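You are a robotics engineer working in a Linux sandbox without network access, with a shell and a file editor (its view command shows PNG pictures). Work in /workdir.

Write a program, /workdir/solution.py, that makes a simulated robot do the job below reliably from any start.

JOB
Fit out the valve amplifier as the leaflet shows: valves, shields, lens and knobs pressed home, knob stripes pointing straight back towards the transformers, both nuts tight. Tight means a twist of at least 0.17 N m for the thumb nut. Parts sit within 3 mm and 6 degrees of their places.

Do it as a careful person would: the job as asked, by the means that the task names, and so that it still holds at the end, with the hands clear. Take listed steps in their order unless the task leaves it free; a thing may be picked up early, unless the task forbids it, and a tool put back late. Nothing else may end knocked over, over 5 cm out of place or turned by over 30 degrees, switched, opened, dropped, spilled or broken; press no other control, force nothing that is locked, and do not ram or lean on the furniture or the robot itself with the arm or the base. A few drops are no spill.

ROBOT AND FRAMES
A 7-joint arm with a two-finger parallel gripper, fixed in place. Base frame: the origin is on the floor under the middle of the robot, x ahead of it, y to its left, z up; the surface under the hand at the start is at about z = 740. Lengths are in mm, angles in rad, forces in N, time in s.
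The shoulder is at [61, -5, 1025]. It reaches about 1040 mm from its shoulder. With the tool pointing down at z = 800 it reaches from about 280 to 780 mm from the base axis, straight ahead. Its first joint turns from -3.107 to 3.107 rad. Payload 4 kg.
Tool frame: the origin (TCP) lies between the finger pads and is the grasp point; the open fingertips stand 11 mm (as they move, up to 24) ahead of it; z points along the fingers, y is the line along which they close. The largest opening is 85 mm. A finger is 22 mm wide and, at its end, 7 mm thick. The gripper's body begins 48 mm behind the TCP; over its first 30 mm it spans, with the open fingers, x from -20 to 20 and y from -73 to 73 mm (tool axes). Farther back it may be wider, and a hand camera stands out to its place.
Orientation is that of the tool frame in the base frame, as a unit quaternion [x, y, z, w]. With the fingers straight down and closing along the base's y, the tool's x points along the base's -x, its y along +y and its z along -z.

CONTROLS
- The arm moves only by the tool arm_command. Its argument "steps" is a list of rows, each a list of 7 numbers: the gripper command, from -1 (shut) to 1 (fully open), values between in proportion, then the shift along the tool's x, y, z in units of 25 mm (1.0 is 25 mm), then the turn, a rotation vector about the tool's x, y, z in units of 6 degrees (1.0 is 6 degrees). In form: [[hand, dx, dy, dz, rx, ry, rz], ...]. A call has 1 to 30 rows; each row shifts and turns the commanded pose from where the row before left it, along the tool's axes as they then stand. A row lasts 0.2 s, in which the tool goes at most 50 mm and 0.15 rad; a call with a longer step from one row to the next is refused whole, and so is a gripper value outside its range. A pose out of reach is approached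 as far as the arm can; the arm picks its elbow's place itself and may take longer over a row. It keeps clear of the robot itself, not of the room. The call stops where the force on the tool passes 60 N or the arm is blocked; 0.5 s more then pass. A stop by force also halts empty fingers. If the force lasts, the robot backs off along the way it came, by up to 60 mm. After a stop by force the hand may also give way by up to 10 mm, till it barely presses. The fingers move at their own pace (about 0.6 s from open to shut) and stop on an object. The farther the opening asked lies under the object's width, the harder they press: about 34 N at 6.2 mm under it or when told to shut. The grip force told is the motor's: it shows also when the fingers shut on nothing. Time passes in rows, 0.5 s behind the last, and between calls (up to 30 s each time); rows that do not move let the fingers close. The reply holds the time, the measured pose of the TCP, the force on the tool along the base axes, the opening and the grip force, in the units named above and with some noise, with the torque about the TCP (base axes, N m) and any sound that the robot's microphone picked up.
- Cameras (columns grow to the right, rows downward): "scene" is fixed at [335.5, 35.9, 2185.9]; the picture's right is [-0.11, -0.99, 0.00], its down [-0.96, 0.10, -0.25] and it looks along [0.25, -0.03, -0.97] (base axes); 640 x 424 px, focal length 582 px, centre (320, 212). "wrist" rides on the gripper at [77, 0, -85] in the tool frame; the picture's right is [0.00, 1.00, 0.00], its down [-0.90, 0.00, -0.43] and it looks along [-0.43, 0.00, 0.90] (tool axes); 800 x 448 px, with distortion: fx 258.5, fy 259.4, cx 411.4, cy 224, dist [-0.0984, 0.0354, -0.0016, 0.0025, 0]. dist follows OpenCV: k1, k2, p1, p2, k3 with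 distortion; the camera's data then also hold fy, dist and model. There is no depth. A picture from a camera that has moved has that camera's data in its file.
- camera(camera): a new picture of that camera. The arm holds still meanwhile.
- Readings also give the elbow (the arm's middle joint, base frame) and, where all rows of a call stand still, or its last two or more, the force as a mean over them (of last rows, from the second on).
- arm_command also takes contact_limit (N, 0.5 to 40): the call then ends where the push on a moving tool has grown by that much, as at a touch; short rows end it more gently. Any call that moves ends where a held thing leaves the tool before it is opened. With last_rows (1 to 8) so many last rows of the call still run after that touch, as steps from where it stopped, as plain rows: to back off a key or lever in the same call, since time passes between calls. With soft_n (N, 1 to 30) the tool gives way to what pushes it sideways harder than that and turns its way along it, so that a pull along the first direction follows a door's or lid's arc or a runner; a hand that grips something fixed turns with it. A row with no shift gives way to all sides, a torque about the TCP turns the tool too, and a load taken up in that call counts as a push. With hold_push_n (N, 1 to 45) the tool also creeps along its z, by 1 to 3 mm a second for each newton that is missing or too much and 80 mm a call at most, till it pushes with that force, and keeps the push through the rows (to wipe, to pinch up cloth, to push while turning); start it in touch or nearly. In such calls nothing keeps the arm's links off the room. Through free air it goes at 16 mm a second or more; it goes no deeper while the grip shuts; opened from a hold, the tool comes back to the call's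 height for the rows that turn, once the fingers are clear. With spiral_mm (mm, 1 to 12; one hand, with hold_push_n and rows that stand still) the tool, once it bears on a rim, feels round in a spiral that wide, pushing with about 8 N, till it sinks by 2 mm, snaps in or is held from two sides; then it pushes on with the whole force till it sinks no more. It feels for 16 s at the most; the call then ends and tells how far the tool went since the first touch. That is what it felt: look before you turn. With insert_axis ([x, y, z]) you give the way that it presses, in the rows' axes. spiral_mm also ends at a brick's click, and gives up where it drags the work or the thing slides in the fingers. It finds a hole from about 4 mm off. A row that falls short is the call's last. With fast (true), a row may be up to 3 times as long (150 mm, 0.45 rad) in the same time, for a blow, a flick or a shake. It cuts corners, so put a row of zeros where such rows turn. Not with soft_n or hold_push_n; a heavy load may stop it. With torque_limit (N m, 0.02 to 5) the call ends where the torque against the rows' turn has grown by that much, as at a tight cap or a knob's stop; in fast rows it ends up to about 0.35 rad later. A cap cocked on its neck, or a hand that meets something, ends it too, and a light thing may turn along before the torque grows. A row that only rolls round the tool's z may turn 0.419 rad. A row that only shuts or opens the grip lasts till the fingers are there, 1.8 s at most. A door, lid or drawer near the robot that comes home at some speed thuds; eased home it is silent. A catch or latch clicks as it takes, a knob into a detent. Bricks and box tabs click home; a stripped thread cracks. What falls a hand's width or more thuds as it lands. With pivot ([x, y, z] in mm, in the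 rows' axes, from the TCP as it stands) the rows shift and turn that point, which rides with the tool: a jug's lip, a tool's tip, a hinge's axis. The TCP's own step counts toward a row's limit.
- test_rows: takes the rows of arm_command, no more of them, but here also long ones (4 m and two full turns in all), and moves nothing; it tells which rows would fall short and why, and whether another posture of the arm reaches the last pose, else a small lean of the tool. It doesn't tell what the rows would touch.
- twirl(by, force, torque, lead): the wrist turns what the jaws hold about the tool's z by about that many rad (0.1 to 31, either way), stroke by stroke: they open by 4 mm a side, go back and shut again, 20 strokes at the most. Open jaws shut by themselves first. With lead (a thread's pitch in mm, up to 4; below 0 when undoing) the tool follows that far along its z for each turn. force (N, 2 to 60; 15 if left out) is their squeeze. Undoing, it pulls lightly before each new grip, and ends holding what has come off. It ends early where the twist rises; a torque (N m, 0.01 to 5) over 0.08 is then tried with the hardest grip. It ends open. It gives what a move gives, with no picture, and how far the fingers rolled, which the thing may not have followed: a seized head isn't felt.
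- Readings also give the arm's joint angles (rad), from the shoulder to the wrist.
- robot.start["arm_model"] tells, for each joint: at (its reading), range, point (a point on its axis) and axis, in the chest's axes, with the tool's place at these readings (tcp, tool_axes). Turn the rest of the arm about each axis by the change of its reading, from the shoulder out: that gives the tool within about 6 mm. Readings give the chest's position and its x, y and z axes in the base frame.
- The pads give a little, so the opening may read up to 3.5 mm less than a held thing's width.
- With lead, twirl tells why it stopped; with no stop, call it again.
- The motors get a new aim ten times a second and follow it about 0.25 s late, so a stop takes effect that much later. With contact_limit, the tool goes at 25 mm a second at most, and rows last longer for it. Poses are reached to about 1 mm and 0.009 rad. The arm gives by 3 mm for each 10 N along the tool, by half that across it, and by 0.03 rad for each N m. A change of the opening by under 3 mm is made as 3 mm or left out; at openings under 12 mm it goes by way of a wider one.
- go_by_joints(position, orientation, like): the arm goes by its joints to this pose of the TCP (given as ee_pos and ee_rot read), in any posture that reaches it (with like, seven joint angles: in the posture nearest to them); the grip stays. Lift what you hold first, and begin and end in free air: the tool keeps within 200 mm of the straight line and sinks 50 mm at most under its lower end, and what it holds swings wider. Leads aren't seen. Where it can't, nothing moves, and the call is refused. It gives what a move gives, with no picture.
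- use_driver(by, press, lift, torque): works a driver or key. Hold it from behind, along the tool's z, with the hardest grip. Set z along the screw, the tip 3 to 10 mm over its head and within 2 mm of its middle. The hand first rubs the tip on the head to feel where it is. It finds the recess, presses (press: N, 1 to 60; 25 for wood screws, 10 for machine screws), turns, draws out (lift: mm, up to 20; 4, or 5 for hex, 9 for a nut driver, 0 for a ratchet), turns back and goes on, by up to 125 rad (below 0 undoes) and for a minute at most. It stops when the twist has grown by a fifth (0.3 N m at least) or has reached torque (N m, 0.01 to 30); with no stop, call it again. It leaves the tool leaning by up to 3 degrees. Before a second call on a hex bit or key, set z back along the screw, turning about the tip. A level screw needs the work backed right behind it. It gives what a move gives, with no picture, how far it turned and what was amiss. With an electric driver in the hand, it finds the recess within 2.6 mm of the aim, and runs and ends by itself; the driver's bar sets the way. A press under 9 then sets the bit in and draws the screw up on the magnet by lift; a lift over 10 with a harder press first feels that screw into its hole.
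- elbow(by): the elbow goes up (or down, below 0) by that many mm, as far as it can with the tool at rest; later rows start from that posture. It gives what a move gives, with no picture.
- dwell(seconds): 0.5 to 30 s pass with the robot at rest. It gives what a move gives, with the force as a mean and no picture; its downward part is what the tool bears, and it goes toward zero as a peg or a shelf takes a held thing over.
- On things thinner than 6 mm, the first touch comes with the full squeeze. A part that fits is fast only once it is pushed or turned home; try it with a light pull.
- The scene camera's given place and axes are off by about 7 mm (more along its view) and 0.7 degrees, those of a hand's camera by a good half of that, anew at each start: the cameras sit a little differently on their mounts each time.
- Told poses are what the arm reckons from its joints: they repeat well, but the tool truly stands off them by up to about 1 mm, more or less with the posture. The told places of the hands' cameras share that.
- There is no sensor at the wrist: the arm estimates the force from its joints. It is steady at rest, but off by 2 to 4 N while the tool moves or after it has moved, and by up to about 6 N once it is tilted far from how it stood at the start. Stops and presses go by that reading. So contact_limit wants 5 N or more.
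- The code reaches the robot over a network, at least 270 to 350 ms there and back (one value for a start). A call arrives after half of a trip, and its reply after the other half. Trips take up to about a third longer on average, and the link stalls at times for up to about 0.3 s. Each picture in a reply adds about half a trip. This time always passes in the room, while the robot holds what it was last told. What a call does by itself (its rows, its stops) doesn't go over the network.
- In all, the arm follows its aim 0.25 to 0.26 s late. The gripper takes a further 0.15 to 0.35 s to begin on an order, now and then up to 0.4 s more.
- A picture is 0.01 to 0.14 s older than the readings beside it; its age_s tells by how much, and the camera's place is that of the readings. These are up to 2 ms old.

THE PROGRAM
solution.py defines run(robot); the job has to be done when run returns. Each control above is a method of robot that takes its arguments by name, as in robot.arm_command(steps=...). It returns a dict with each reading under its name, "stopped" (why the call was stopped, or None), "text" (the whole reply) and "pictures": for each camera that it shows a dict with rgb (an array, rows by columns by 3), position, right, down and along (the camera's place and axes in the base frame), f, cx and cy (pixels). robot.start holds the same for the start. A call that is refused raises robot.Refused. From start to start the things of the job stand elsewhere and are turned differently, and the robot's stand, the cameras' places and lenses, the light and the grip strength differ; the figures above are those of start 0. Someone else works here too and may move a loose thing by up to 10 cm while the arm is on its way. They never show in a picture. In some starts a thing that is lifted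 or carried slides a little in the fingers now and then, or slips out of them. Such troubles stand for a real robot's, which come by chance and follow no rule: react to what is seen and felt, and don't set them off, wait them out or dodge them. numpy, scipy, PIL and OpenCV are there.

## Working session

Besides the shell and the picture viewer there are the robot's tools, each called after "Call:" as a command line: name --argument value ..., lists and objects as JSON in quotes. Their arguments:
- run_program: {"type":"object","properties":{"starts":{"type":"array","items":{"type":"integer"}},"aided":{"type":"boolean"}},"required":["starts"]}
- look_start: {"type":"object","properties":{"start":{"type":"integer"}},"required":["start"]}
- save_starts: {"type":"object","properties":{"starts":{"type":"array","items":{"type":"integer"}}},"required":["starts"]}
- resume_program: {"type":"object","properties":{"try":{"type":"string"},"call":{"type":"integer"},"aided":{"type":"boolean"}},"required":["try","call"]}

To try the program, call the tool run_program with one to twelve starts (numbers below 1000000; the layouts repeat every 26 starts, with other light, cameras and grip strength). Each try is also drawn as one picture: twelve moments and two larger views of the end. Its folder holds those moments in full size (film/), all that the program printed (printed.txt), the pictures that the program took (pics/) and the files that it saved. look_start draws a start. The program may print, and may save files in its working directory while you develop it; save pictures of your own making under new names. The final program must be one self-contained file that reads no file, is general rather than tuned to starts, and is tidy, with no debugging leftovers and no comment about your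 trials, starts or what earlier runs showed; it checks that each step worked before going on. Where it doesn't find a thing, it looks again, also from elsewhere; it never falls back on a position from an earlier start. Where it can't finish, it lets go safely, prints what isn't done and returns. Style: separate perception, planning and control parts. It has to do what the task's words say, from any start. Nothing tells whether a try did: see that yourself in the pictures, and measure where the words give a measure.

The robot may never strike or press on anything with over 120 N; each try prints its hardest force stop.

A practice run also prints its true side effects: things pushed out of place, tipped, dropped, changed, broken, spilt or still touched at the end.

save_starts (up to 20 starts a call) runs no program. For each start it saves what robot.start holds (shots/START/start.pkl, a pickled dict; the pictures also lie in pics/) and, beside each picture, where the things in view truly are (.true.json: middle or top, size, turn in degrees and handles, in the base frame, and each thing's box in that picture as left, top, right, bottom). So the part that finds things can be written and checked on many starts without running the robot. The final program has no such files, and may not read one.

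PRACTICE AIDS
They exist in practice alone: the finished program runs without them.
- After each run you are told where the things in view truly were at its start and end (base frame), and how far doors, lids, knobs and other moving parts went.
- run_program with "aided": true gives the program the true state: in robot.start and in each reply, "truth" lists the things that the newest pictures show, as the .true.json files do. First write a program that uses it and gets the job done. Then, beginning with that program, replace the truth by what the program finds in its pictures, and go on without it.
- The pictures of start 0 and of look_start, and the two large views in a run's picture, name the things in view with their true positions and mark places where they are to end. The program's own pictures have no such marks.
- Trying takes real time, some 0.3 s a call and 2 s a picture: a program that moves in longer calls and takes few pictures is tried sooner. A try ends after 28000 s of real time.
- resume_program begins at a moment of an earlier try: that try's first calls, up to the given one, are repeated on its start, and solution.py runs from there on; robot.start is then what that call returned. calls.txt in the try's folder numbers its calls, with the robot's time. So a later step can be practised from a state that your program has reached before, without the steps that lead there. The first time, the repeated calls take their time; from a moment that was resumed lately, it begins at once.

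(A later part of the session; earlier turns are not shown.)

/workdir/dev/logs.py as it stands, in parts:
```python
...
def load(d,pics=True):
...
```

```bash
cd /workdir; cat src/c3_planner.py src/c4_looks.py
```

```text
class Planner:
    """Chooses holds and ways for the hand."""

    def __init__(self, kin):
        self.kin = kin
        self.mishaps = []       # poses of the tool at which a hold went wrong

    def pulled_in(self, pose):
        """A pose moved towards the robot as far as is needed for easy reach."""
        wrist = pose.p - self.kin.hand * pose.axis - self.kin.shoulder
        excess = np.linalg.norm(wrist[:2]) - math.sqrt(EASY_REACH ** 2 - wrist[2] ** 2)
        return pose.shifted(-unit(wrist * [1, 1, 0]) * max(excess, 0))

    def ill_fame(self, tool):
        """The added cost of a hold that is much like some that went wrong."""
        return 1.5 * sum(np.linalg.norm(tool.p - pose.p) < 25 and np.trace(tool.R.T @ pose.R) > 2.9
                         for pose in self.mishaps)

    def trouble_at(self, point):
        """A measure of how hard it is to work at a point: by what went wrong there, and by its distance."""
        return (sum(np.linalg.norm(point - pose.p) < 70 for pose in self.mishaps) // 3
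                + np.linalg.norm(point - self.kin.shoulder) / 1000)

    def in_reach(self, holds, rise):
        """The holds from which the tool can rise so far, with a cost for working near the end of the reach."""
        p, z = (np.reshape(v, (-1, 3)) for v in ([h.tool.p for h in holds], [h.tool.axis for h in holds]))
        stretch = np.array([self.kin.stretch(p + up * Z, z) for up in (0, rise)])
        return [replace(hold, cost=hold.cost + max(most - 700, 0) / 25 + self.ill_fame(hold.tool))
                for hold, least, most in zip(holds, stretch.min(axis=0), stretch.max(axis=0))
                if least > 300 and most < self.kin.reach - 1]

    def forearm_is_clear(self, room, postures):
        joints = self.kin.forward(postures)[2]
        points = joints[:, 5, None] + np.linspace(0, 1, 8)[:, None] * (joints[:, 3] - joints[:, 5])[:, None]
        return bool(np.all(points[..., 2] - 55 > room.at(points, 40)))

    def usable(self, holds, width, room, near, spares=(14, 10, 6)):
        """The holds that have room for the hand, with their openings, postures and full costs, roughly best first."""
        for batch in itertools.batched(sorted(holds, key=lambda hold: hold.cost), 150):
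            found = []
            batch = list(itertools.compress(batch, hand_is_clear(room, [hold.tool for hold in batch], width)))
            for spare, roomy, cost in zip(spares, (True, False, False), (0, 0.6, 1.5)):
                clear = np.all([hand_is_clear(room, [hold.tool.shifted(way_out(hold.tool) * back) for hold in batch],
                                              width + spare, roomy) for back in (0, 12)], axis=0)
                for hold in itertools.compress(batch, clear):
                    posture, effort = self.kin.posture(hold.tool, near)
                    if posture is not None:
                        found.append(Hold(hold.tool, hold.cost + cost + effort, width + spare, posture))
                batch = list(itertools.compress(batch, ~clear))
            yield from sorted(found, key=lambda hold: hold.cost)

    def add_way(self, hold, room, rise, load=None):
        """Finds the way from a hold up to the travelling height; False if something is in it."""
        low = hold.tool.shifted(way_out(hold.tool) * rise)
        highest = [up for up in np.arange(0, TRAVEL_Z - low.p[2], 10)
                   if up == 0 or self.kin.stretch(low.p + up * Z, low.axis) < EASY_REACH + 10][-1]
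        straight = self.pulled_in(low.shifted((TRAVEL_Z - low.p[2]) * Z))
        backed = [self.pulled_in(straight.shifted(-back * unit(low.axis * [1, 1, 0]))) for back in (60, 120)]
        knees = [low.shifted(up * Z) for up in (highest, min(highest, 60), 0)]
        for knee, top in itertools.product(knees, [straight] + backed):
            poses = [between(a, b, share) for a, b in ((low, knee), (knee, top)) for share in np.linspace(0, 1, 14)]
            if (hand_is_clear(room, poses, hold.opening).all() and hand_is_clear(room, [top], FULL_OPENING, True)[0]
                    and (not load or stays_over(room, poses[15:], load.points(4.0), 2, 1).all())
                    and self.kin.posture(top)[0] is not None):
                hold.way = [low, knee, top]
                return self.forearm_is_clear(room, hold.posture)
        return False

    def grips(self, part, room, near, like, to_fit=False, slant=math.inf):
        """Usable holds of a part, roughly from the best on.

        They come from the side of its top, within a slant; if like is a pose, they are turned much like it.
        """
        frames = [R for R in grip_frames(part)
                  if angle_between(R[:, 2], -part.pose.axis) < slant and (not like or np.trace(R.T @ like.R) > 2.94)]
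        return self.usable(self.in_reach(grip_options(part, frames, to_fit), LIFT), part.kind.width, room, near)

    def releases(self, load, targets, room, rise, near):
        """Usable holds that have a load at one of the targets, which are (pose, cost) pairs; the best first."""
        holds = [Hold(target @ load.pose.inverse(), cost) for target, cost in targets]
        return list(self.usable(self.in_reach(holds, rise), load.kind.width, room, near))

    def transfer(self, grips, targets, room, rise, breadth):
        """The cheapest transfer by one of the (hold, part) pairs to a pose that targets gives for its load, or None."""
        plans = []
        for count, (grip, part) in enumerate(grips):
            best = min((plan.cost for plan in plans), default=math.inf)
            if count > 40 * breadth or len(plans) > 3 * breadth or (count > 10 and grip.cost > best):
                break
            load = Part(part.kind, grip.tool.inverse() @ part.pose)
            releases = self.releases(load, targets(load), room, rise, grip.posture)
            if releases and self.add_way(grip, room, LIFT, load):
                plans += [Transfer(grip, release, load) for release in releases[:3]]
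        plans.sort(key=lambda plan: plan.cost)
        return next((plan for plan in plans if self.add_way(plan.release, room, rise, plan.load)), None)

    def fitting(self, bench, part, place, near, like=None):
        """A transfer of a part straight to its place, or None."""
        room = bench.room(without=[part, bench.fitted.get((SMALL, place))])
        seats = [(bench.seat(part.kind, place, yaw), 0.0) for yaw in part.kind.yaws]
        grips = ((grip, part) for grip in self.grips(part, room, near, like, to_fit=True))
        return self.transfer(grips, lambda _: seats, room, part.kind.rise, 40)

    def screwing(self, bench, place, near):
        """The most upright hold from which the wrist can screw a nut down its stud, or None."""
        room, nut = bench.room(without=[bench.fitted.get((NUT, place))]), bench.seat(NUT, place).p
        outward = heading(bearing(nut - self.kin.shoulder))
        for lean in np.radians(np.arange(0, 20, 1.0)):
            z = outward * math.sin(lean) - Z * math.cos(lean)
            tip = nut + z * (NUT.top - 2 - 23 * math.sin(lean))
            frames = axes_from(z, outward) @ turn(Z, degrees_range(150, 30))
            holds = [Hold(Pose(R, tip - z * fingertip(NUT.width))) for R in frames]
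            for hold in self.usable(self.in_reach(holds, 6), NUT.width, room, near, spares=(14, 14)):
                if self.add_way(hold, room, 16):
                    return hold
        return None

    def free_spots(self, bench, room, count):
        """Spots in easy reach with the most bare table round them."""
        points = room.grid(TABLE_Z, 10.0)
        bare = (room.at(points, 8) < TABLE_Z + 1) & bench.on_table(points, 10)
        space = cv2.distanceTransform(bare.astype(np.uint8), cv2.DIST_L2, 5) * 10
        distance = np.linalg.norm((points - self.kin.shoulder)[..., :2], axis=-1)
        merit = (np.minimum(space, 110) - 0.3 * np.abs(distance - 480)
                 - 0.02 * np.linalg.norm(points - bench.amp.p, axis=-1))
        for _ in range(count):
            spot = points.reshape(-1, 3)[merit.argmax()]
            merit[np.linalg.norm(points - spot, axis=-1) < 120] = -np.inf
            yield spot

    def laying_down(self, bench, load, spots, room, slope=0.0, tipped=UPRIGHT):
        """Poses in which a load may be let go at these spots, with the fingers just clear of the table.

        Each comes with a cost for how far the load then sinks. A valve or shield has its top towards the robot,
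        raised by a slope; a part on its side lies crosswise, so that it can be taken from either end.
        """
        kind, lies, targets = load.kind, load.kind.lying or tipped == ON_SIDE, []
        body, pads = surface(kind, 2.0)[0], load.pose.inverse()(pad_corners(kind.width))
        spin = Pose(turn(Y, -slope) @ turn(Z, -bearing(load.pose.R[2])) if lies else np.eye(3), np.zeros(3))
        offsets = np.radians([-90, -70, 70, 90]) if tipped == ON_SIDE else degrees_range(90 if lies else 165, 30)
        for spot, offset in itertools.product(spots, offsets):
            pose = resting_pose(kind, *spot[:2], bearing(self.kin.shoulder - spot) + offset, tipped) @ spin
            lowest = pose(body)[:, 2].min()
            gap = np.clip(lowest - pose(pads)[:, 2].min() + 2.5, 1, 13)
            if room.at(pose(body), 8).max() < TABLE_Z + 1 and bench.on_table(pose(body), 20).all():
                targets.append((pose.shifted(Z * (TABLE_Z + gap - lowest)), 0.3 * (gap - 1)))
        return targets

    def putting_down(self, bench, load, near):
        """Holds that lay a load on a free spot, as flat as the grip allows."""
        room = bench.room()
        spots = list(self.free_spots(bench, room, 4))
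        for slope in np.radians([0, 15, 30, 45, 60]):
            releases = self.releases(load, self.laying_down(bench, load, spots, room, slope), room, LIFT, near)
            yield from itertools.islice((hold for hold in releases if self.add_way(hold, room, LIFT, load)), 3)

    def gathering_grips(self, part, room, full_room, near, like):
        """Wide holds, askew to a part or off its middle, that bring it into line as the fingers shut.

        Each comes with the part as it then lies.
        """
        sideways = unit(np.cross(Z, part.spine if part.kind.long else part.pose.p - self.kin.shoulder))
        moves = [(skew, 0) for skew in (12, 24, 36, 45)] * part.kind.long
        moves += itertools.product((0, 12, -12) if part.kind.long else (0,), (10, 20))
        for sign, (skew, offset) in itertools.product((1, -1), moves):
            pose = part.pose.turned(Z * math.radians(sign * skew), part.pose.p).shifted(sign * offset * sideways)
            moved = Part(part.kind, pose)
            points = moved.points(4.0)
            if np.any(room.at(points) > points[:, 2] + 3):
                continue
            for grip in itertools.islice(self.grips(moved, room, near, like), 100):
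                tools = [grip.tool.shifted(way_out(grip.tool) * back) for back in (0, 12)]
                swept = itertools.takewhile(lambda opening: hand_is_clear(room, tools, opening).all(),
                                            np.arange(grip.opening, FULL_OPENING, 5))
                opening = next((wider for opening, wider in itertools.pairwise(swept)
                                if hand_is_clear(full_room, tools, opening).all()), None)
                if opening and straddles(grip.tool, opening, part):
                    yield replace(grip, opening=opening, cost=grip.cost + abs(skew) / 14 + offset / 8), moved

    def fetching(self, bench, part, near, like=None):
        """A transfer of a part to where it is easy to take, or None; if it can, it turns a tipped part back."""
        room = bench.room(without=[part])
        spots = list(self.free_spots(bench, room, 2))

        def plan(grips, tipped=part.tipped):
            return self.transfer(grips, lambda load: self.laying_down(bench, load, spots, room, 0, tipped),
                                 room, LIFT, 10)

        if part.tipped:
            grips = self.grips(part, room, near, like, slant=part.tipped * math.pi / 2 - 0.5)
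            righting = plan(((grip, part) for grip in grips), part.tipped - 1)
            if righting:
                return righting
        plans = [plan((grip, part) for grip in self.grips(part, room, near, like))]
        if not plans[0] or plans[0].grip.cost > 7:
            grips = self.gathering_grips(part, room, bench.room(), near, like)
            plans.append(plan(sorted(grips, key=lambda grip: grip[0].cost)))
        return min(filter(None, plans), key=lambda plan: plan.cost, default=None)

    def useful_shifts(self, bench, part, room):
        """Shifts over the table that leave a part easier to take, as (merit, direction, length, on top).

        A pushed part may slip off the fingers anywhere, so a way that leads through a worse spot counts for less.
        A drag on top is short but can be repeated, so it is judged by where two of them lead.
        """
        grid = plane_grid(Pose(np.eye(3), part.pose.p), 300, 300, 4.0).reshape(-1, 3)
        heights = np.where(bench.on_table(grid), room.at(grid) - TABLE_Z, 40)
        points, wanted = grid[heights > 3], 22 + 0.6 * heights[heights > 3].clip(0, 120)
        for offset in degrees_range(180, 15)[1:]:
            direction, lengths = heading(bearing(part.spine) + offset), np.arange(0, 151, 5.0)
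            shifts = np.outer(lengths, direction)
            gaps = gaps_round(part, shifts, points)
            far = np.linalg.norm((part.pose.p + shifts - self.kin.shoulder)[:, :2], axis=1)
            trouble = (np.maximum(wanted - gaps, 0).max(axis=1, initial=0) / 25
                       + np.maximum(30 - gaps.min(axis=1, initial=30), 0) / 25 + np.maximum(far - 650, 0) / 70)
            free = np.logical_and.accumulate(np.all(gaps > np.minimum(gaps[0], 3) - 3, axis=1))
            gains = np.where(free, trouble[0] - trouble - lengths / 300, 0)
            askew = abs(math.sin(2 * offset)) if part.kind.lying else 0
            merits = gains * (1 - 0.6 * askew) / (1 + 3 * (np.maximum.accumulate(trouble) - trouble[0]))
            for on_top, most in ((False, 150), (False, 50), (True, 30)):
                best = merits[lengths <= most].argmax()
                if gains[best] > 0.1 and not on_top:
                    yield merits[best], direction, lengths[best], False
                elif gains[best] > 0.1 and part.kind.lying:
                    yield 0.6 * merits[best], direction, min(lengths[best], 15), True

    def holds_on_top(self, part, along, opening):
        """Holds with the shut fingers, or with one of the open ones, on a lying part this far from its middle."""
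        top = part.pose(along * Z) + part.kind.width / 2 * Z
        frames = shoving_frames(bearing(top - self.kin.shoulder), 3, 90)
        return self.in_reach([Hold(Pose(R, top - lowest_spot(R, opening, side)), cost)
                              for R, cost in frames for side in ((1, -1) if opening else (0,))], LIFT)

    def holds_behind(self, part, point, direction, full_room):
        """Holds with the shut fingers low over the table, close behind a point of a part."""
        holds, behind = [], []
        low = TABLE_Z + 0.5 * part.kind.radius if part.kind.lying else max(TABLE_Z + 3, point[2] - 9)
        for R, cost in shoving_frames(bearing(point - self.kin.shoulder), 5, 45):
            height = low - lowest_spot(R, 0, 0)[2]
            nose = R[:, 2] * min((point[2] - height) / R[2, 2], fingertip(0))
            holds.append(Hold(Pose(R, point - nose).at_height(height), cost))
        holds = self.in_reach(holds, 0)
        for back in part.kind.radius + np.arange(10, 70, 4):
            tools = [hold.tool.shifted(-direction * back) for hold in holds]
            clear = hand_is_clear(full_room, tools, 0)
            behind += [Hold(tool.shifted(-2 * direction), hold.cost + back / 50)
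                       for hold, tool in itertools.compress(zip(holds, tools), clear)]
            holds = list(itertools.compress(holds, ~clear))
        return self.in_reach(behind, LIFT)

    def guard_swings(self, guard, room):
        """Pulls off the guard's middle that swing one end towards the robot, as (point, direction, length)."""
        across = unit(np.cross(Z, guard.spine))
        direction = across * np.sign(across @ (self.kin.shoulder - guard.pose.p))
        nearer = guard.spine * np.sign(guard.spine @ (self.kin.shoulder - guard.pose.p))
        pivot = guard.pose.p - GUARD_REST_BLOCKS[1][0] * nearer
        for angle, along in itertools.product(np.radians([40, 28, 16]), (40, 100)):
            swung = Part(GUARD, guard.pose.turned(unit(np.cross(nearer, direction)) * angle, pivot))
            if room.at(swung.points(4.0), 3).max() <= TABLE_Z + GUARD_REST_HEIGHT:
                point = guard.pose.p + along * nearer
                yield point, direction, np.linalg.norm(point - pivot) * math.tan(angle)

    def shoving(self, bench, part, near):
        """A shove that leaves a part on the table easier to take, or None."""
        if part.on_deck:
            return None
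        room, full_room = bench.room(without=[part]), bench.room()

        def best(holds, opening, room):
            return list(itertools.islice(self.usable(holds, opening, room, near, (0, 0)), 40))

        @functools.cache
        def starts_on_top(along):
            return [hold for opening in (0, 40, 80)
                    for hold in best(self.holds_on_top(part, along, opening), opening, room)]

        def pushes(point, direction, length):
            for start in best(self.holds_behind(part, point, direction, full_room), 0, full_room):
                free = stays_over(full_room, [start.tool.shifted(direction * run) for run in range(50)],
                                  hand_points(0)[0], 0, 0)
                if not free.all():
                    yield start, direction * (length + free.argmin()), False

        def drags(direction, length):
            for run, share in itertools.product((2.2 * length, 1.4 * length), (0, -0.2, 0.2, -0.4, 0.4, -0.55, 0.55)):
                along = share * part.kind.top
                if abs(along + run * direction @ part.spine) < 0.82 * part.kind.top:   # at its end it would tip up
                    yield from ((start, direction * run, True) for start in starts_on_top(along))

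        ways = [pushes(*swing) for swing in self.guard_swings(part, room)] if part.kind is GUARD else []
        ways += [drags(direction, length) if on_top else pushes(part.pose.p, direction, length) for
                 _, direction, length, on_top in sorted(self.useful_shifts(bench, part, room), key=lambda way: -way[0])]
        for start, run, on_top in itertools.chain(*ways):
            path = [start.tool.shifted(run * share) for share in np.linspace(0, 1, 12)]
            end = Hold(path[-1], 0.0, start.opening, self.kin.posture(path[-1], start.posture)[0])
            if (end.posture is not None and self.ill_fame(start.tool) < 3
                    and hand_is_clear(room, path, start.opening).all()
                    and self.add_way(start, full_room, LIFT) and self.add_way(end, room, LIFT)):
                return Shove(start, end, on_top)
        return None

    def poses_along(self, start, goal, count):
        """The tool's poses as the joints turn evenly from one posture to another."""
        p, R, _, _ = self.kin.forward(np.linspace(start, goal, count))
        return list(map(Pose, R, p))

    def swing_is_clear(self, start, goal, room, opening, load):
        """True if the arm keeps well away from everything on its way from one posture to another."""
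        poses = self.poses_along(start, goal, 25)[1:-1]
        clouds = [*hand_points(round(opening))] + ([load.points(4.0)] if load else [])
        return (all(stays_over(room, poses, points, 14, 9).all() for points in clouds)
                and self.forearm_is_clear(room, np.linspace(start, goal, 25)[1:-1]))

    def route(self, start, goal, room, opening, load):
        """Postures to swing through from one posture to another, each swing fairly straight; or None."""
        lean_back, bend = np.eye(7)[1], np.eye(7)[3]
        detours = ((0, 0), (0.15, 0), (0.2, 0.3), (0.35, 0.3), (0.45, 0.6))
        for corners, (back, folded) in itertools.product(([1, 5], [0, 5], [1, 6], [0, 6]), detours):
            detour = folded * bend - back * lean_back
            stops = [start, *(np.linspace(start, goal, 7)[corners] + detour if back else []), goal]
            if all(self.swing_is_clear(a, b, room, opening, load) for a, b in itertools.pairwise(stops)):
                return [q for a, b in itertools.pairwise(stops) for q in self.straight_swings(a, b)]
        return None

    def straight_swings(self, start, goal):
        p = np.array([pose.p for pose in self.poses_along(start, goal, 9)])
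        if np.linalg.norm(p - np.linspace(p[0], p[-1], 9), axis=1).max() < 110 and p[:, 2].min() > p[::8, 2].min() - 30:
            return [goal]
        middle = (start + goal) / 2
        return self.straight_swings(start, middle) + self.straight_swings(middle, goal)


# ---- Where to look from ----


def camera_pose(eye, look, up):
    """The tool's pose that has the hand camera at eye; up is where the top of its picture points."""
    return Pose(axes_from(look, np.cross(look, up)), eye) @ CAMERA_ON_HAND.inverse()


def look_outward(angle, radius, height, tilt):
    outward = heading(angle)
    return camera_pose(outward * radius + height * Z, outward * tilt - Z, outward)


def overview_poses():
    """Poses from which to look for the amplifier, the likeliest first."""
    return [look_outward(math.radians(angle), 520, 1200, tilt)
            for tilt in (0.09, 0.3) for angle in (-15, 25, -55, 65, -95, 105)]


def overview_of(point):
    """A pose that shows a spot from high up, clear of the fingers."""
    outward = heading(bearing(point))
    eye = outward * np.clip(np.linalg.norm(point[:2]) - 60, 450, 600) + 1200 * Z
    return camera_pose(eye, point - 110 * outward - eye, outward)


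def calibration_poses(amp, spin):
    """Poses that show the deck from all round."""
    outward = heading(bearing(amp.p))
    for roll, tilt in ((-100, 25), (-50, 10), (50, 10), (120, 20)):
        up, look = turn(Z, math.radians(roll) + spin) @ outward, unit(outward * math.tan(math.radians(tilt)) - Z)
        pose = camera_pose(amp.p - outward * 20 - up * 50 - look * 265, look, up)
        yield pose.shifted(max(950 - pose.p[2], 0) * Z)


def survey_poses(amp, spin):
    """Poses that show the whole table round the amplifier."""
    rings = ((430, -0.05, (-36, 0, 36)), (570, 0, (45, 15, -15, -45)),
             (min(720, np.linalg.norm(amp.p[:2]) + 130), 0.2, (-42, -21, 0, 21, 42)))
    near_edge = [heading(bearing(amp.p) + spin + angle) for angle in (0.4, -0.4)]
    return ([camera_pose(380 * outward + 1080 * Z, -Z, np.cross(Z, outward)) for outward in near_edge]
            + [look_outward(bearing(amp.p) + math.radians(angle) + spin, radius, 1080, tilt)
               for radius, tilt, angles in rings for angle in angles])


def poses_over(point):
    """Poses that show a spot on the table from above, from three sides; the fingers hide another patch in each."""
    outward = heading(bearing(point))
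    for side, back, short in ((0, 0, 100), (-0.17, 60, 0), (0.17, 60, 50)):
        eye = heading(bearing(point) + side) * np.clip(np.linalg.norm(point[:2]) - back, 430, 760) + 1080 * Z
        yield camera_pose(eye, point - short * outward - eye, outward)


def deck_poses(amp):
    """Poses that look straight down between the things on the amplifier's deck."""
    return [camera_pose(amp([x, y, 290]), -Z, heading(bearing(amp.p))) for y in (-60, 40) for x in (-130, 0, 130)]


def stand_off(hold, height):
    """The way from the travelling height down to where the tool is this far over a hold, and the rest of it."""
    way = [hold.tool, *hold.way]
    i = next(i for i, pose in enumerate(way) if pose.p[2] > hold.tool.p[2] + height)
    stop = between(way[i - 1], way[i], (hold.tool.p[2] + height - way[i - 1].p[2]) / (way[i].p[2] - way[i - 1].p[2]))
    return way[:i - 1:-1] + [stop]


def probing_lines(tool, kind):
    """A pose of the tool over a part's place, and then others ever farther round it.

    The pads centre a part between them, so the poses spread less that way.
    """
    across = unit(tool.R[:, 1] * [1, 1, 0])
    spots = [(i + j % 2 / 2, 0.8 * j) for i in range(-4, 5) for j in range(-2, 3)]
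    spots.sort(key=lambda spot: math.hypot(spot[0], 1.3 * spot[1]))
    return [tool.shifted(kind.play * (x * np.cross(Z, across) + y * across)) for x, y in spots[:kind.tries]]
```

```bash
cd /workdir; ls runs/055_start1030 | head -20; grep -n -i "stop" runs/055_start1030/calls.txt | head -20; wc -l runs/055_start10{27,30,31}/calls.txt; head -5 runs/055_start1030/calls.txt; cat dev/data.py
```

```text
calls.txt
film
film.png
pics
printed.txt
solution.py
  1848 runs/055_start1027/calls.txt
  1350 runs/055_start1030/calls.txt
  2008 runs/055_start1031/calls.txt
  5206 total
1 4.3 s go_by_joints
2 8.6 s go_by_joints
3 8.9 s camera
4 18.2 s go_by_joints
5 18.5 s camera
import sys,pickle,os; sys.path.insert(0,'/workdir')
from dev.logs import *; from dev.mont import *; from lib import *
import lib
np.set_printoptions(suppress=True,precision=2,linewidth=200)
NAMES={'output valve':OUTPUT,'rectifier valve':RECTIFIER,'small valve':SMALL,'valve shield':SHIELD,'valve guard':GUARD,'thumb nut':NUT,'amplifier knob':KNOB,'lamp lens':LENS}
KINDS={k.name:k for k in LEAFLET_ORDER}
def folder(s): return f'/workdir/runs/{"014" if s<12 else "016" if s<19 else "017"}_start{s}'
def scene(s):
    P,T,st=shots(folder(s)); f=f'/workdir/tmp/cal{s}.pkl'
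    if not os.path.exists(f):
        V=[View(p_,g,np.zeros(6)) for p_,g in P]; amp,corr=calibrate(V,find_amplifier(V[0])[1]); pickle.dump((amp.R,amp.p,corr),open(f,'wb'))
    R,p,corr=pickle.load(open(f,'rb'))
    V=[View(p_,g,corr) for p_,g in P]; parts=[]
    for t in T:
        if t['name'] in NAMES:
            k=NAMES[t['name']]; y=t['yaw']+{OUTPUT:-90,RECTIFIER:-90,SMALL:-90,KNOB:90}.get(k,0)
            parts.append((k,resting_pose(k,*t['centre'][:2],math.radians(y)),t))
    return V,Pose(R,p),parts,T,st
def save_bench(s,b,st):
    P=lambda p:None if p is None else (p.R,p.p)
    pickle.dump((P(b.amp),P(b.leaflet),P(b.riser),P(b.rack),b.strangers.heights.astype(np.int16),[(c.kind.name,P(c.pose),c.score) for c in b.loose],{k:v for k,v in st.items() if k!='pictures'}),open(f'/workdir/tmp/bench{s}.pkl','wb'))
def load_bench(s):
    a,l,ri,r,h,parts,st=pickle.load(open(f'/workdir/tmp/bench{s}.pkl','rb'))
    b=Bench(Pose(*a),Pose(*l),Pose(*ri),r and Pose(*r)); b.strangers=HeightMap(b.amp.p,h.astype(np.float32)); b.loose=[Part(KINDS[n],Pose(*p),sc) for n,p,sc in parts]
    b.guard_rest=[c.pose for c in b.loose if c.kind is GUARD][0]
    return b,st
def draw(b,room=None):
    room=room or b.room(); im=cv2.applyColorMap(((room.heights-740)*1.6).clip(0,255).astype(np.uint8),cv2.COLORMAP_TURBO)
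    for c in b.loose:
        if c.kind.lying: r,k=room.cells(c.pose([0,0,c.kind.top])); cv2.circle(im,(int(k),int(r)),5,(255,255,255),-1)
    return np.ascontiguousarray(im.transpose(1,0,2)[::-1,::-1][420:1220,130:1470])
def replay(d):
    """log, corrected views by call number, amp pose"""
    L=load(d); gap=85; P={}
    for n,name,a,r in L:
        if isinstance(r,dict):
            gap=r.get('finger_gap',gap)
            if n and r.get('pictures'): P[n]=(r['pictures']['wrist'],gap,r.get('truth'))
    f=f'{d}/cal.pkl'
    if not os.path.exists(f):
        V=[View(p,g,np.zeros(6)) for p,g,_ in list(P.values())[:17]]; amp,corr=calibrate(V,find_amplifier(V[0])[1]); pickle.dump((amp.R,amp.p,corr),open(f,'wb'))
    R,p,corr=pickle.load(open(f,'rb'))
    class VV(dict):
        def __missing__(s,n): s[n]=View(P[n][0],P[n][1],corr); s[n].truth=P[n][2]; return s[n]
    V=VV(); V.calls=list(P)
    return L,V,Pose(R,p)
def rebuild(d):
    """bench as the run's survey gave it"""
    L=load(d); gap=85; P=[]
    first=int(open(d+'/say.txt').readline().split()[0])
    for n,name,a,r in L:
        if isinstance(r,dict):
            gap=r.get('finger_gap',gap)
            if 0<n<=first and r.get('pictures'): P.append((r['pictures']['wrist'],gap))
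    V=[View(p,g,np.zeros(6)) for p,g in P]; amp,corr=calibrate(V,find_amplifier(V[0])[1]); pickle.dump((amp.R,amp.p,corr),open(d+'/cal.pkl','wb'))
    lf=find_leaflet(V,amp); b=Bench(amp,lf,fit_riser(V,lf),find_rack(V,amp,560,178)); b.loose=find_parts(V,b,b.missing(),amp.p,640)
    b.guard_rest=next(p.pose for p in b.loose if p.kind is GUARD); b.strangers=map_strangers(V,b)
    return b,V,L[0][3]
def overlay(view,room,centre,half=110,z=None,step=.5):
    """a view flattened at height z with the room's outlines"""
    g=plane_grid(Pose(np.eye(3),[*centre[:2],z or centre[2]]),half,half,step)
    im=np.ascontiguousarray(sample(view.rgb,view.lens.project(g))[...,::-1]); h=room.at(g)
    im[cv2.morphologyEx(h,cv2.MORPH_GRADIENT,np.ones((2,2)))>6]=(0,255,0)
    return np.ascontiguousarray(im.transpose(1,0,2)[::-1,::-1])
def survey(s):
    P,R,p,corr,st=pickle.load(open(f'/workdir/tmp/sv_{s}.pkl','rb'))
    return [View(a,g,corr) for a,g in P],Pose(R,p),st
def plain_views(d,n=17):
    """views of a run without log: dict by picture number, amp pose"""
    import json
    F=sorted(x for x in os.listdir(d+'/pics') if x.endswith('wrist.png') and not x.startswith('000'))
    F.sort(key=lambda x:int(x.split('_')[0]))
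    def pic(f): return dict(json.load(open(d+'/pics/'+f[:-3]+'json')),rgb=np.ascontiguousarray(cv2.imread(d+'/pics/'+f)[...,::-1]))
    f=f'{d}/cal.pkl'
    if not os.path.exists(f):
        V=[View(pic(x),85,np.zeros(6)) for x in F[:n]]; amp,corr=calibrate(V,find_amplifier(V[0])[1]); pickle.dump((amp.R,amp.p,corr),open(f,'wb'))
    R,p,corr=pickle.load(open(f,'rb'))
    class VV(dict):
        def __missing__(s,n): s[n]=View(pic('%03d_wrist.png'%n),85,corr); return s[n]
    V=VV(); V.calls=[int(x.split('_')[0]) for x in F]; V.corr=corr
    return V,Pose(R,p)
```

```bash
cd /workdir; cat > tmp/tl.py <<'E'
import sys,json,os,re
d=sys.argv[1]
F=sorted((x for x in os.listdir(d+'/pics') if x.endswith('wrist.json')),key=lambda x:int(x.split('_')[0]))
T={int(l.split()[0]):(float(l.split()[1]),l.split()[3]) for l in open(d+'/calls.txt')}
cams=[n for n in T if T[n][1]=='camera']
print(len(F),len(cams),F[:5],cams[:5])
lo,hi=int(sys.argv[2]),int(sys.argv[3])
for f,n in zip(F[1:],cams):
    if lo<=n<=hi:
        j=json.load(open(d+'/pics/'+f)); print(f.split('_')[0],n,T[n][0],[round(v) for v in j['position']],[round(v,2) for v in j['along']])
E
python tmp/tl.py runs/055_start1030 0 480; ls runs/055_start1030/film; cat runs/055_start1030/printed.txt
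```

```text
565 564 ['000_wrist.json', '004_wrist.json', '007_wrist.json', '009_wrist.json', '014_wrist.json'] [3, 5, 7, 10, 12]
004 3 8.9 [502, -135, 1199] [0.09, -0.02, -1.0]
007 5 18.5 [541, -252, 1046] [0.37, -0.21, -0.91]
009 7 22.1 [557, -274, 1062] [0.15, -0.08, -0.98]
014 10 34.6 [519, -340, 1061] [0.15, -0.09, -0.98]
016 12 38.6 [528, -351, 1047] [0.3, -0.17, -0.94]
019 14 42.9 [377, -44, 1079] [0.0, -0.0, -1.0]
021 16 46.6 [231, -302, 1079] [-0.0, 0.0, -1.0]
024 18 53.8 [177, -392, 1079] [-0.02, 0.05, -1.0]
026 20 57.3 [374, -214, 1080] [-0.05, 0.03, -1.0]
029 22 60.8 [428, 47, 1080] [-0.05, -0.0, -1.0]
031 24 63.4 [550, 151, 1079] [0.0, 0.0, -1.0]
034 26 66.4 [551, -145, 1080] [0.0, 0.0, -1.0]
036 28 69.5 [405, -401, 1079] [0.0, 0.0, -1.0]
039 30 72.5 [150, -550, 1079] [0.0, 0.01, -1.0]
041 32 75.2 [226, -684, 1080] [0.06, -0.18, -0.98]
044 34 78.0 [456, -557, 1079] [0.12, -0.15, -0.98]
046 36 80.8 [626, -357, 1080] [0.17, -0.1, -0.98]
049 38 83.5 [712, -109, 1079] [0.19, -0.03, -0.98]
051 40 86.1 [704, 154, 1080] [0.19, 0.04, -0.98]
054 42 105.8 [588, 73, 1111] [0.11, 0.1, -0.99]
056 44 108.9 [589, 73, 947] [0.1, 0.1, -0.99]
093 74 165.8 [430, -368, 1106] [0.03, -0.13, -0.99]
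095 76 168.8 [430, -367, 942] [0.02, -0.13, -0.99]
129 105 223.6 [719, 84, 1111] [0.07, 0.13, -0.99]
132 108 228.0 [719, 84, 946] [0.07, 0.13, -0.99]
142 117 243.0 [716, 102, 1079] [-0.3, -0.04, -0.95]
145 119 247.2 [664, -18, 1080] [0.15, 0.35, -0.93]
148 122 254.5 [632, 203, 1079] [0.1, -0.31, -0.94]
151 124 261.3 [713, 84, 1107] [-0.05, -0.02, -1.0]
153 126 264.3 [713, 85, 940] [-0.05, -0.02, -1.0]
165 136 286.6 [519, -421, 969] [1.0, 0.0, -0.03]
185 154 321.6 [695, -109, 1108] [-0.05, -0.02, -1.0]
187 156 324.6 [696, -109, 940] [-0.05, -0.02, -1.0]
216 181 381.7 [780, -106, 1108] [-0.05, -0.01, -1.0]
220 184 386.1 [780, -106, 941] [-0.05, -0.01, -1.0]
238 200 431.9 [365, -370, 1079] [-0.2, 0.21, -0.96]
240 202 437.4 [264, -378, 1079] [0.3, 0.02, -0.95]
243 205 446.5 [374, -268, 1079] [-0.13, -0.19, -0.97]
245 207 453.3 [403, -338, 1112] [-0.34, -0.3, -0.89]
248 209 456.3 [403, -338, 942] [-0.34, -0.3, -0.89]
276 235 510.5 [658, 30, 1034] [-0.01, 0.83, -0.56]
278 237 513.5 [657, 30, 870] [-0.01, 0.82, -0.57]
290 248 541.2 [531, 156, 1079] [-0.28, -0.08, -0.96]
292 250 546.8 [491, 59, 1079] [0.12, 0.28, -0.95]
295 253 556.2 [443, 218, 1080] [0.12, -0.22, -0.97]
299 256 577.0 [524, 140, 1108] [0.11, 0.56, -0.82]
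301 258 580.0 [524, 139, 950] [0.11, 0.56, -0.82]
313 269 605.9 [564, 153, 1080] [-0.28, -0.07, -0.96]
315 271 611.3 [523, 50, 1079] [0.12, 0.3, -0.95]
318 274 620.4 [475, 221, 1079] [0.12, -0.24, -0.96]
322 277 637.2 [473, 84, 1005] [0.47, 0.81, -0.33]
324 279 640.1 [472, 85, 847] [0.48, 0.81, -0.34]
335 290 662.6 [562, 146, 1079] [-0.28, -0.07, -0.96]
338 292 668.1 [519, 43, 1079] [0.12, 0.3, -0.95]
341 295 677.3 [475, 213, 1079] [0.11, -0.24, -0.97]
344 298 688.1 [565, 39, 1060] [0.22, 0.74, -0.64]
346 300 691.1 [564, 39, 891] [0.21, 0.74, -0.64]
358 311 722.4 [492, 164, 1079] [-0.28, -0.09, -0.96]
360 313 728.0 [453, 69, 1079] [0.11, 0.28, -0.95]
363 316 737.6 [403, 216, 1079] [0.12, -0.2, -0.97]
367 319 750.4 [368, -94, 1079] [0.0, -0.0, -1.0]
369 321 754.1 [189, -330, 1079] [-0.0, 0.0, -1.0]
371 323 761.3 [123, -412, 1080] [-0.01, 0.05, -1.0]
373 325 764.6 [342, -261, 1079] [-0.04, 0.03, -1.0]
375 327 768.2 [429, -10, 1080] [-0.05, 0.0, -1.0]
377 329 770.8 [565, 76, 1079] [-0.0, 0.0, -1.0]
379 331 773.9 [527, -216, 1079] [0.0, -0.0, -1.0]
381 333 777.1 [348, -452, 1079] [0.0, 0.0, -1.0]
383 335 780.0 [76, -565, 1079] [-0.0, 0.0, -1.0]
385 337 782.6 [133, -708, 1079] [0.04, -0.19, -0.98]
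388 339 785.4 [378, -613, 1080] [0.11, -0.17, -0.98]
390 341 788.7 [572, -438, 1079] [0.16, -0.12, -0.98]
392 343 791.5 [690, -203, 1079] [0.19, -0.06, -0.98]
394 345 794.2 [718, 58, 1079] [0.19, 0.01, -0.98]
396 347 804.8 [566, -230, 1082] [0.0, 0.0, -1.0]
398 349 807.5 [566, -360, 1081] [-0.0, 0.0, -1.0]
400 351 810.0 [566, -490, 1082] [-0.0, 0.0, -1.0]
402 353 814.6 [666, -230, 1081] [-0.0, 0.0, -1.0]
404 355 817.3 [666, -360, 1081] [-0.0, 0.0, -1.0]
406 357 820.0 [666, -490, 1081] [-0.0, 0.0, -1.0]
409 359 834.7 [378, -47, 1080] [-0.0, 0.0, -1.0]
411 361 838.6 [229, -304, 1080] [0.0, 0.01, -1.0]
413 363 845.8 [176, -393, 1079] [-0.02, 0.05, -1.0]
415 365 849.2 [373, -214, 1079] [-0.04, 0.02, -1.0]
417 367 852.8 [427, 45, 1080] [-0.05, -0.0, -1.0]
419 369 855.3 [550, 148, 1079] [0.0, -0.0, -1.0]
421 371 858.5 [550, -147, 1079] [0.0, -0.0, -1.0]
423 373 861.8 [404, -403, 1079] [0.0, 0.01, -1.0]
425 375 864.9 [148, -551, 1079] [-0.0, 0.0, -1.0]
427 377 867.5 [224, -685, 1080] [0.06, -0.18, -0.98]
429 379 870.3 [455, -559, 1079] [0.12, -0.15, -0.98]
431 381 872.9 [624, -359, 1079] [0.17, -0.1, -0.98]
433 383 875.4 [712, -112, 1079] [0.19, -0.03, -0.98]
435 385 878.1 [704, 151, 1079] [0.19, 0.04, -0.98]
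438 387 888.4 [565, -230, 1081] [0.0, 0.0, -1.0]
440 389 891.2 [565, -360, 1081] [0.0, -0.0, -1.0]
442 391 893.6 [566, -490, 1081] [0.0, -0.0, -1.0]
444 393 897.4 [665, -230, 1081] [-0.0, -0.0, -1.0]
446 395 900.1 [665, -360, 1081] [-0.0, -0.0, -1.0]
448 397 902.8 [665, -490, 1081] [0.0, 0.0, -1.0]
450 399 925.5 [380, 3, 1080] [-0.0, 0.0, -1.0]
452 401 929.4 [267, -271, 1079] [-0.0, 0.0, -1.0]
455 403 936.6 [225, -367, 1079] [-0.02, 0.05, -1.0]
457 405 940.1 [397, -165, 1080] [-0.05, 0.02, -1.0]
459 407 943.6 [419, 100, 1079] [-0.05, -0.01, -1.0]
461 409 946.0 [527, 218, 1079] [-0.0, -0.0, -1.0]
463 411 949.3 [566, -75, 1079] [-0.0, 0.0, -1.0]
465 413 952.7 [452, -347, 1079] [0.0, 0.0, -1.0]
467 415 955.8 [218, -528, 1079] [0.0, 0.0, -1.0]
469 417 958.4 [311, -650, 1079] [0.08, -0.17, -0.98]
471 419 961.1 [522, -495, 1080] [0.14, -0.14, -0.98]
473 421 963.8 [665, -275, 1079] [0.18, -0.08, -0.98]
475 423 966.3 [720, -19, 1079] [0.19, -0.01, -0.98]
477 425 969.0 [679, 241, 1079] [0.18, 0.06, -0.98]
479 427 979.5 [565, -230, 1081] [0.0, -0.0, -1.0]
481 429 982.4 [566, -360, 1081] [-0.0, 0.0, -1.0]
483 431 985.8 [566, -489, 1082] [-0.0, 0.0, -1.0]
486 433 989.5 [665, -229, 1082] [0.0, -0.0, -1.0]
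488 435 992.0 [666, -360, 1081] [-0.0, 0.0, -1.0]
490 437 994.6 [666, -490, 1082] [-0.0, 0.0, -1.0]
492 439 1006.0 [368, -95, 1080] [0.0, -0.0, -1.0]
494 441 1009.7 [188, -330, 1080] [0.0, 0.0, -1.0]
496 443 1016.9 [124, -412, 1080] [-0.02, 0.05, -1.0]
498 445 1020.1 [342, -260, 1080] [-0.04, 0.03, -1.0]
500 447 1023.8 [430, -9, 1079] [-0.05, -0.0, -1.0]
502 449 1026.2 [566, 76, 1080] [-0.0, 0.0, -1.0]
504 451 1029.4 [526, -216, 1080] [0.01, -0.0, -1.0]
506 453 1032.4 [348, -452, 1080] [0.0, 0.01, -1.0]
508 455 1035.3 [76, -565, 1080] [-0.0, 0.0, -1.0]
510 457 1037.8 [133, -708, 1080] [0.04, -0.19, -0.98]
513 459 1040.4 [378, -613, 1080] [0.1, -0.17, -0.98]
515 461 1043.0 [573, -437, 1080] [0.15, -0.12, -0.98]
517 463 1045.6 [692, -202, 1080] [0.19, -0.05, -0.98]
519 465 1048.3 [718, 59, 1079] [0.19, 0.02, -0.98]
521 467 1057.7 [565, -230, 1082] [0.0, 0.0, -1.0]
523 469 1060.5 [566, -360, 1082] [-0.0, 0.0, -1.0]
525 471 1063.0 [566, -489, 1081] [-0.0, 0.0, -1.0]
527 473 1066.8 [665, -230, 1082] [0.0, 0.0, -1.0]
529 475 1069.5 [666, -360, 1082] [-0.0, 0.0, -1.0]
531 477 1072.0 [666, -490, 1081] [-0.0, 0.0, -1.0]
534 480 1084.1 [543, 301, 1102] [0.02, 0.18, -0.98]
00_0s.png
01_66s.png
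02_136s.png
03_275s.png
04_432s.png
05_668s.png
06_936s.png
07_1157s.png
08_1437s.png
09_1981s.png
10_2448s.png
11_2949s.png
Stopped: a small valve could not be found or fitted
Not fitted: small valve, valve shield, valve shield, valve shield, valve guard, thumb nut, thumb nut, knob, knob, knob, knob, lamp lens
```

View /workdir/runs/055_start1030/film.png

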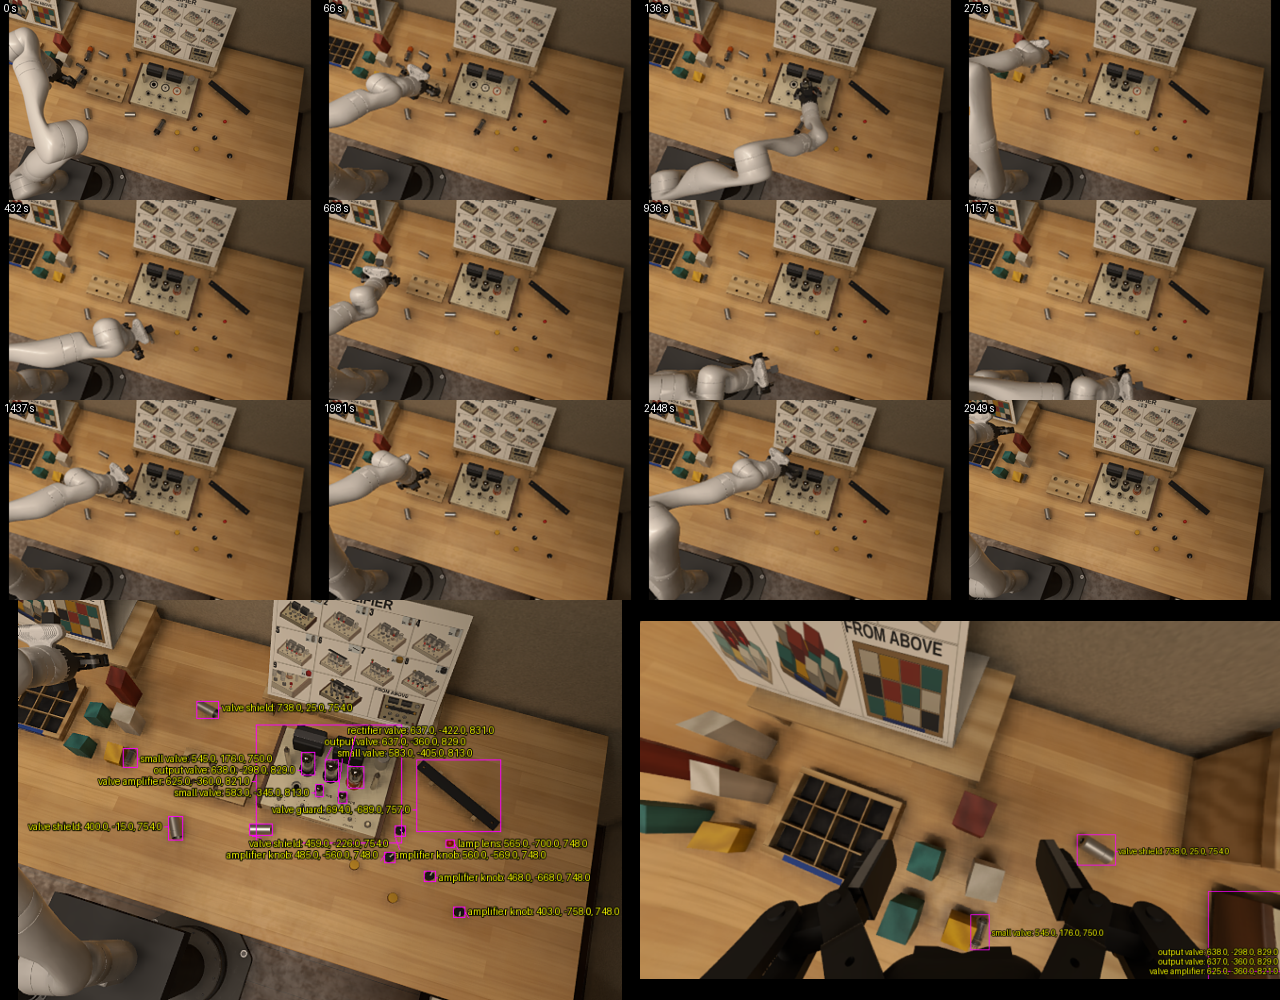

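```bash
cd /workdir; python tmp/tl.py runs/055_start1030 478 1400 | awk '{ if ($6+0<1075 || $6+0>1085 || ($5+0)>200) print }' | head -70; grep -v "camera\|go_by" runs/055_start1030/calls.txt | awk '$1>316' | head -80
```

```text
565 564 ['000_wrist.json', '004_wrist.json', '007_wrist.json', '009_wrist.json', '014_wrist.json'] [3, 5, 7, 10, 12]
534 480 1084.1 [543, 301, 1102] [0.02, 0.18, -0.98]
536 482 1086.9 [544, 300, 954] [0.02, 0.19, -0.98]
541 486 1098.5 [549, 341, 1079] [-0.26, -0.16, -0.95]
543 488 1103.7 [542, 221, 1080] [0.01, 0.36, -0.93]
546 491 1112.0 [438, 389, 1080] [0.21, -0.22, -0.95]
559 504 1147.1 [526, 218, 1079] [0.0, 0.0, -1.0]
576 520 1171.0 [678, 240, 1080] [0.18, 0.07, -0.98]
683 624 1402.0 [527, 219, 1079] [-0.0, -0.0, -1.0]
699 640 1426.3 [678, 240, 1080] [0.19, 0.07, -0.98]
806 744 1655.2 [526, 219, 1079] [0.0, -0.0, -1.0]
822 760 1677.8 [679, 241, 1079] [0.18, 0.06, -0.98]
921 856 1889.7 [857, 141, 1042] [-0.28, 0.85, -0.45]
923 858 1893.2 [857, 142, 887] [-0.29, 0.84, -0.45]
927 862 1900.8 [723, 236, 1079] [-0.05, -0.01, -1.0]
932 867 1911.6 [672, 355, 1079] [0.23, -0.3, -0.92]
945 880 1943.3 [526, 219, 1079] [0.0, -0.0, -1.0]
961 896 1966.9 [678, 240, 1080] [0.19, 0.07, -0.98]
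1056 989 2177.9 [527, 218, 1080] [0.0, 0.0, -1.0]
1073 1005 2200.8 [679, 241, 1079] [0.18, 0.06, -0.98]
1178 1109 2430.3 [526, 217, 1080] [0.0, 0.0, -1.0]
1195 1125 2453.5 [679, 241, 1079] [0.18, 0.06, -0.98]
1292 1221 2673.0 [856, 142, 1042] [-0.28, 0.85, -0.45]
1294 1223 2676.5 [855, 143, 887] [-0.29, 0.85, -0.45]
1298 1227 2684.2 [722, 238, 1080] [-0.05, -0.01, -1.0]
1303 1232 2695.1 [672, 357, 1079] [0.22, -0.3, -0.93]
1390 1317 2880.1 [899, 231, 1113] [0.21, 0.02, -0.98]
1406 1333 2916.7 [527, 219, 1079] [0.0, -0.0, -1.0]
1422 1349 2938.9 [678, 240, 1080] [0.18, 0.07, -0.98]
481 1086.5 s arm_command
483 1088.1 s arm_command
484 1090.5 s arm_command
857 1892.8 s arm_command
859 1894.5 s arm_command
860 1896.9 s arm_command
1222 2676.2 s arm_command
1224 2677.8 s arm_command
1225 2680.2 s arm_command
1318 2882.8 s arm_command
1319 2884.6 s arm_command
1320 2886.5 s arm_command
1350 2949.0 s arm_command
```

```bash
cd /workdir; cat > tmp/m1.py <<'E'
import sys,cv2,numpy as np
d=sys.argv[1]; ns=sys.argv[3:]
ims=[cv2.imread(f'{d}/pics/{int(n):03d}_wrist.png') for n in ns]
for im,n in zip(ims,ns): cv2.putText(im,n,(5,25),0,0.8,(0,255,255),2)
while len(ims)%2: ims.append(ims[0]*0)
cv2.imwrite(sys.argv[2],np.vstack([np.hstack(ims[i:i+2]) for i in range(0,len(ims),2)]))
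E
python tmp/m1.py runs/055_start1030 tmp/a.png 278 290 301 313 324 335 346 358
```

```text
(no output)
```

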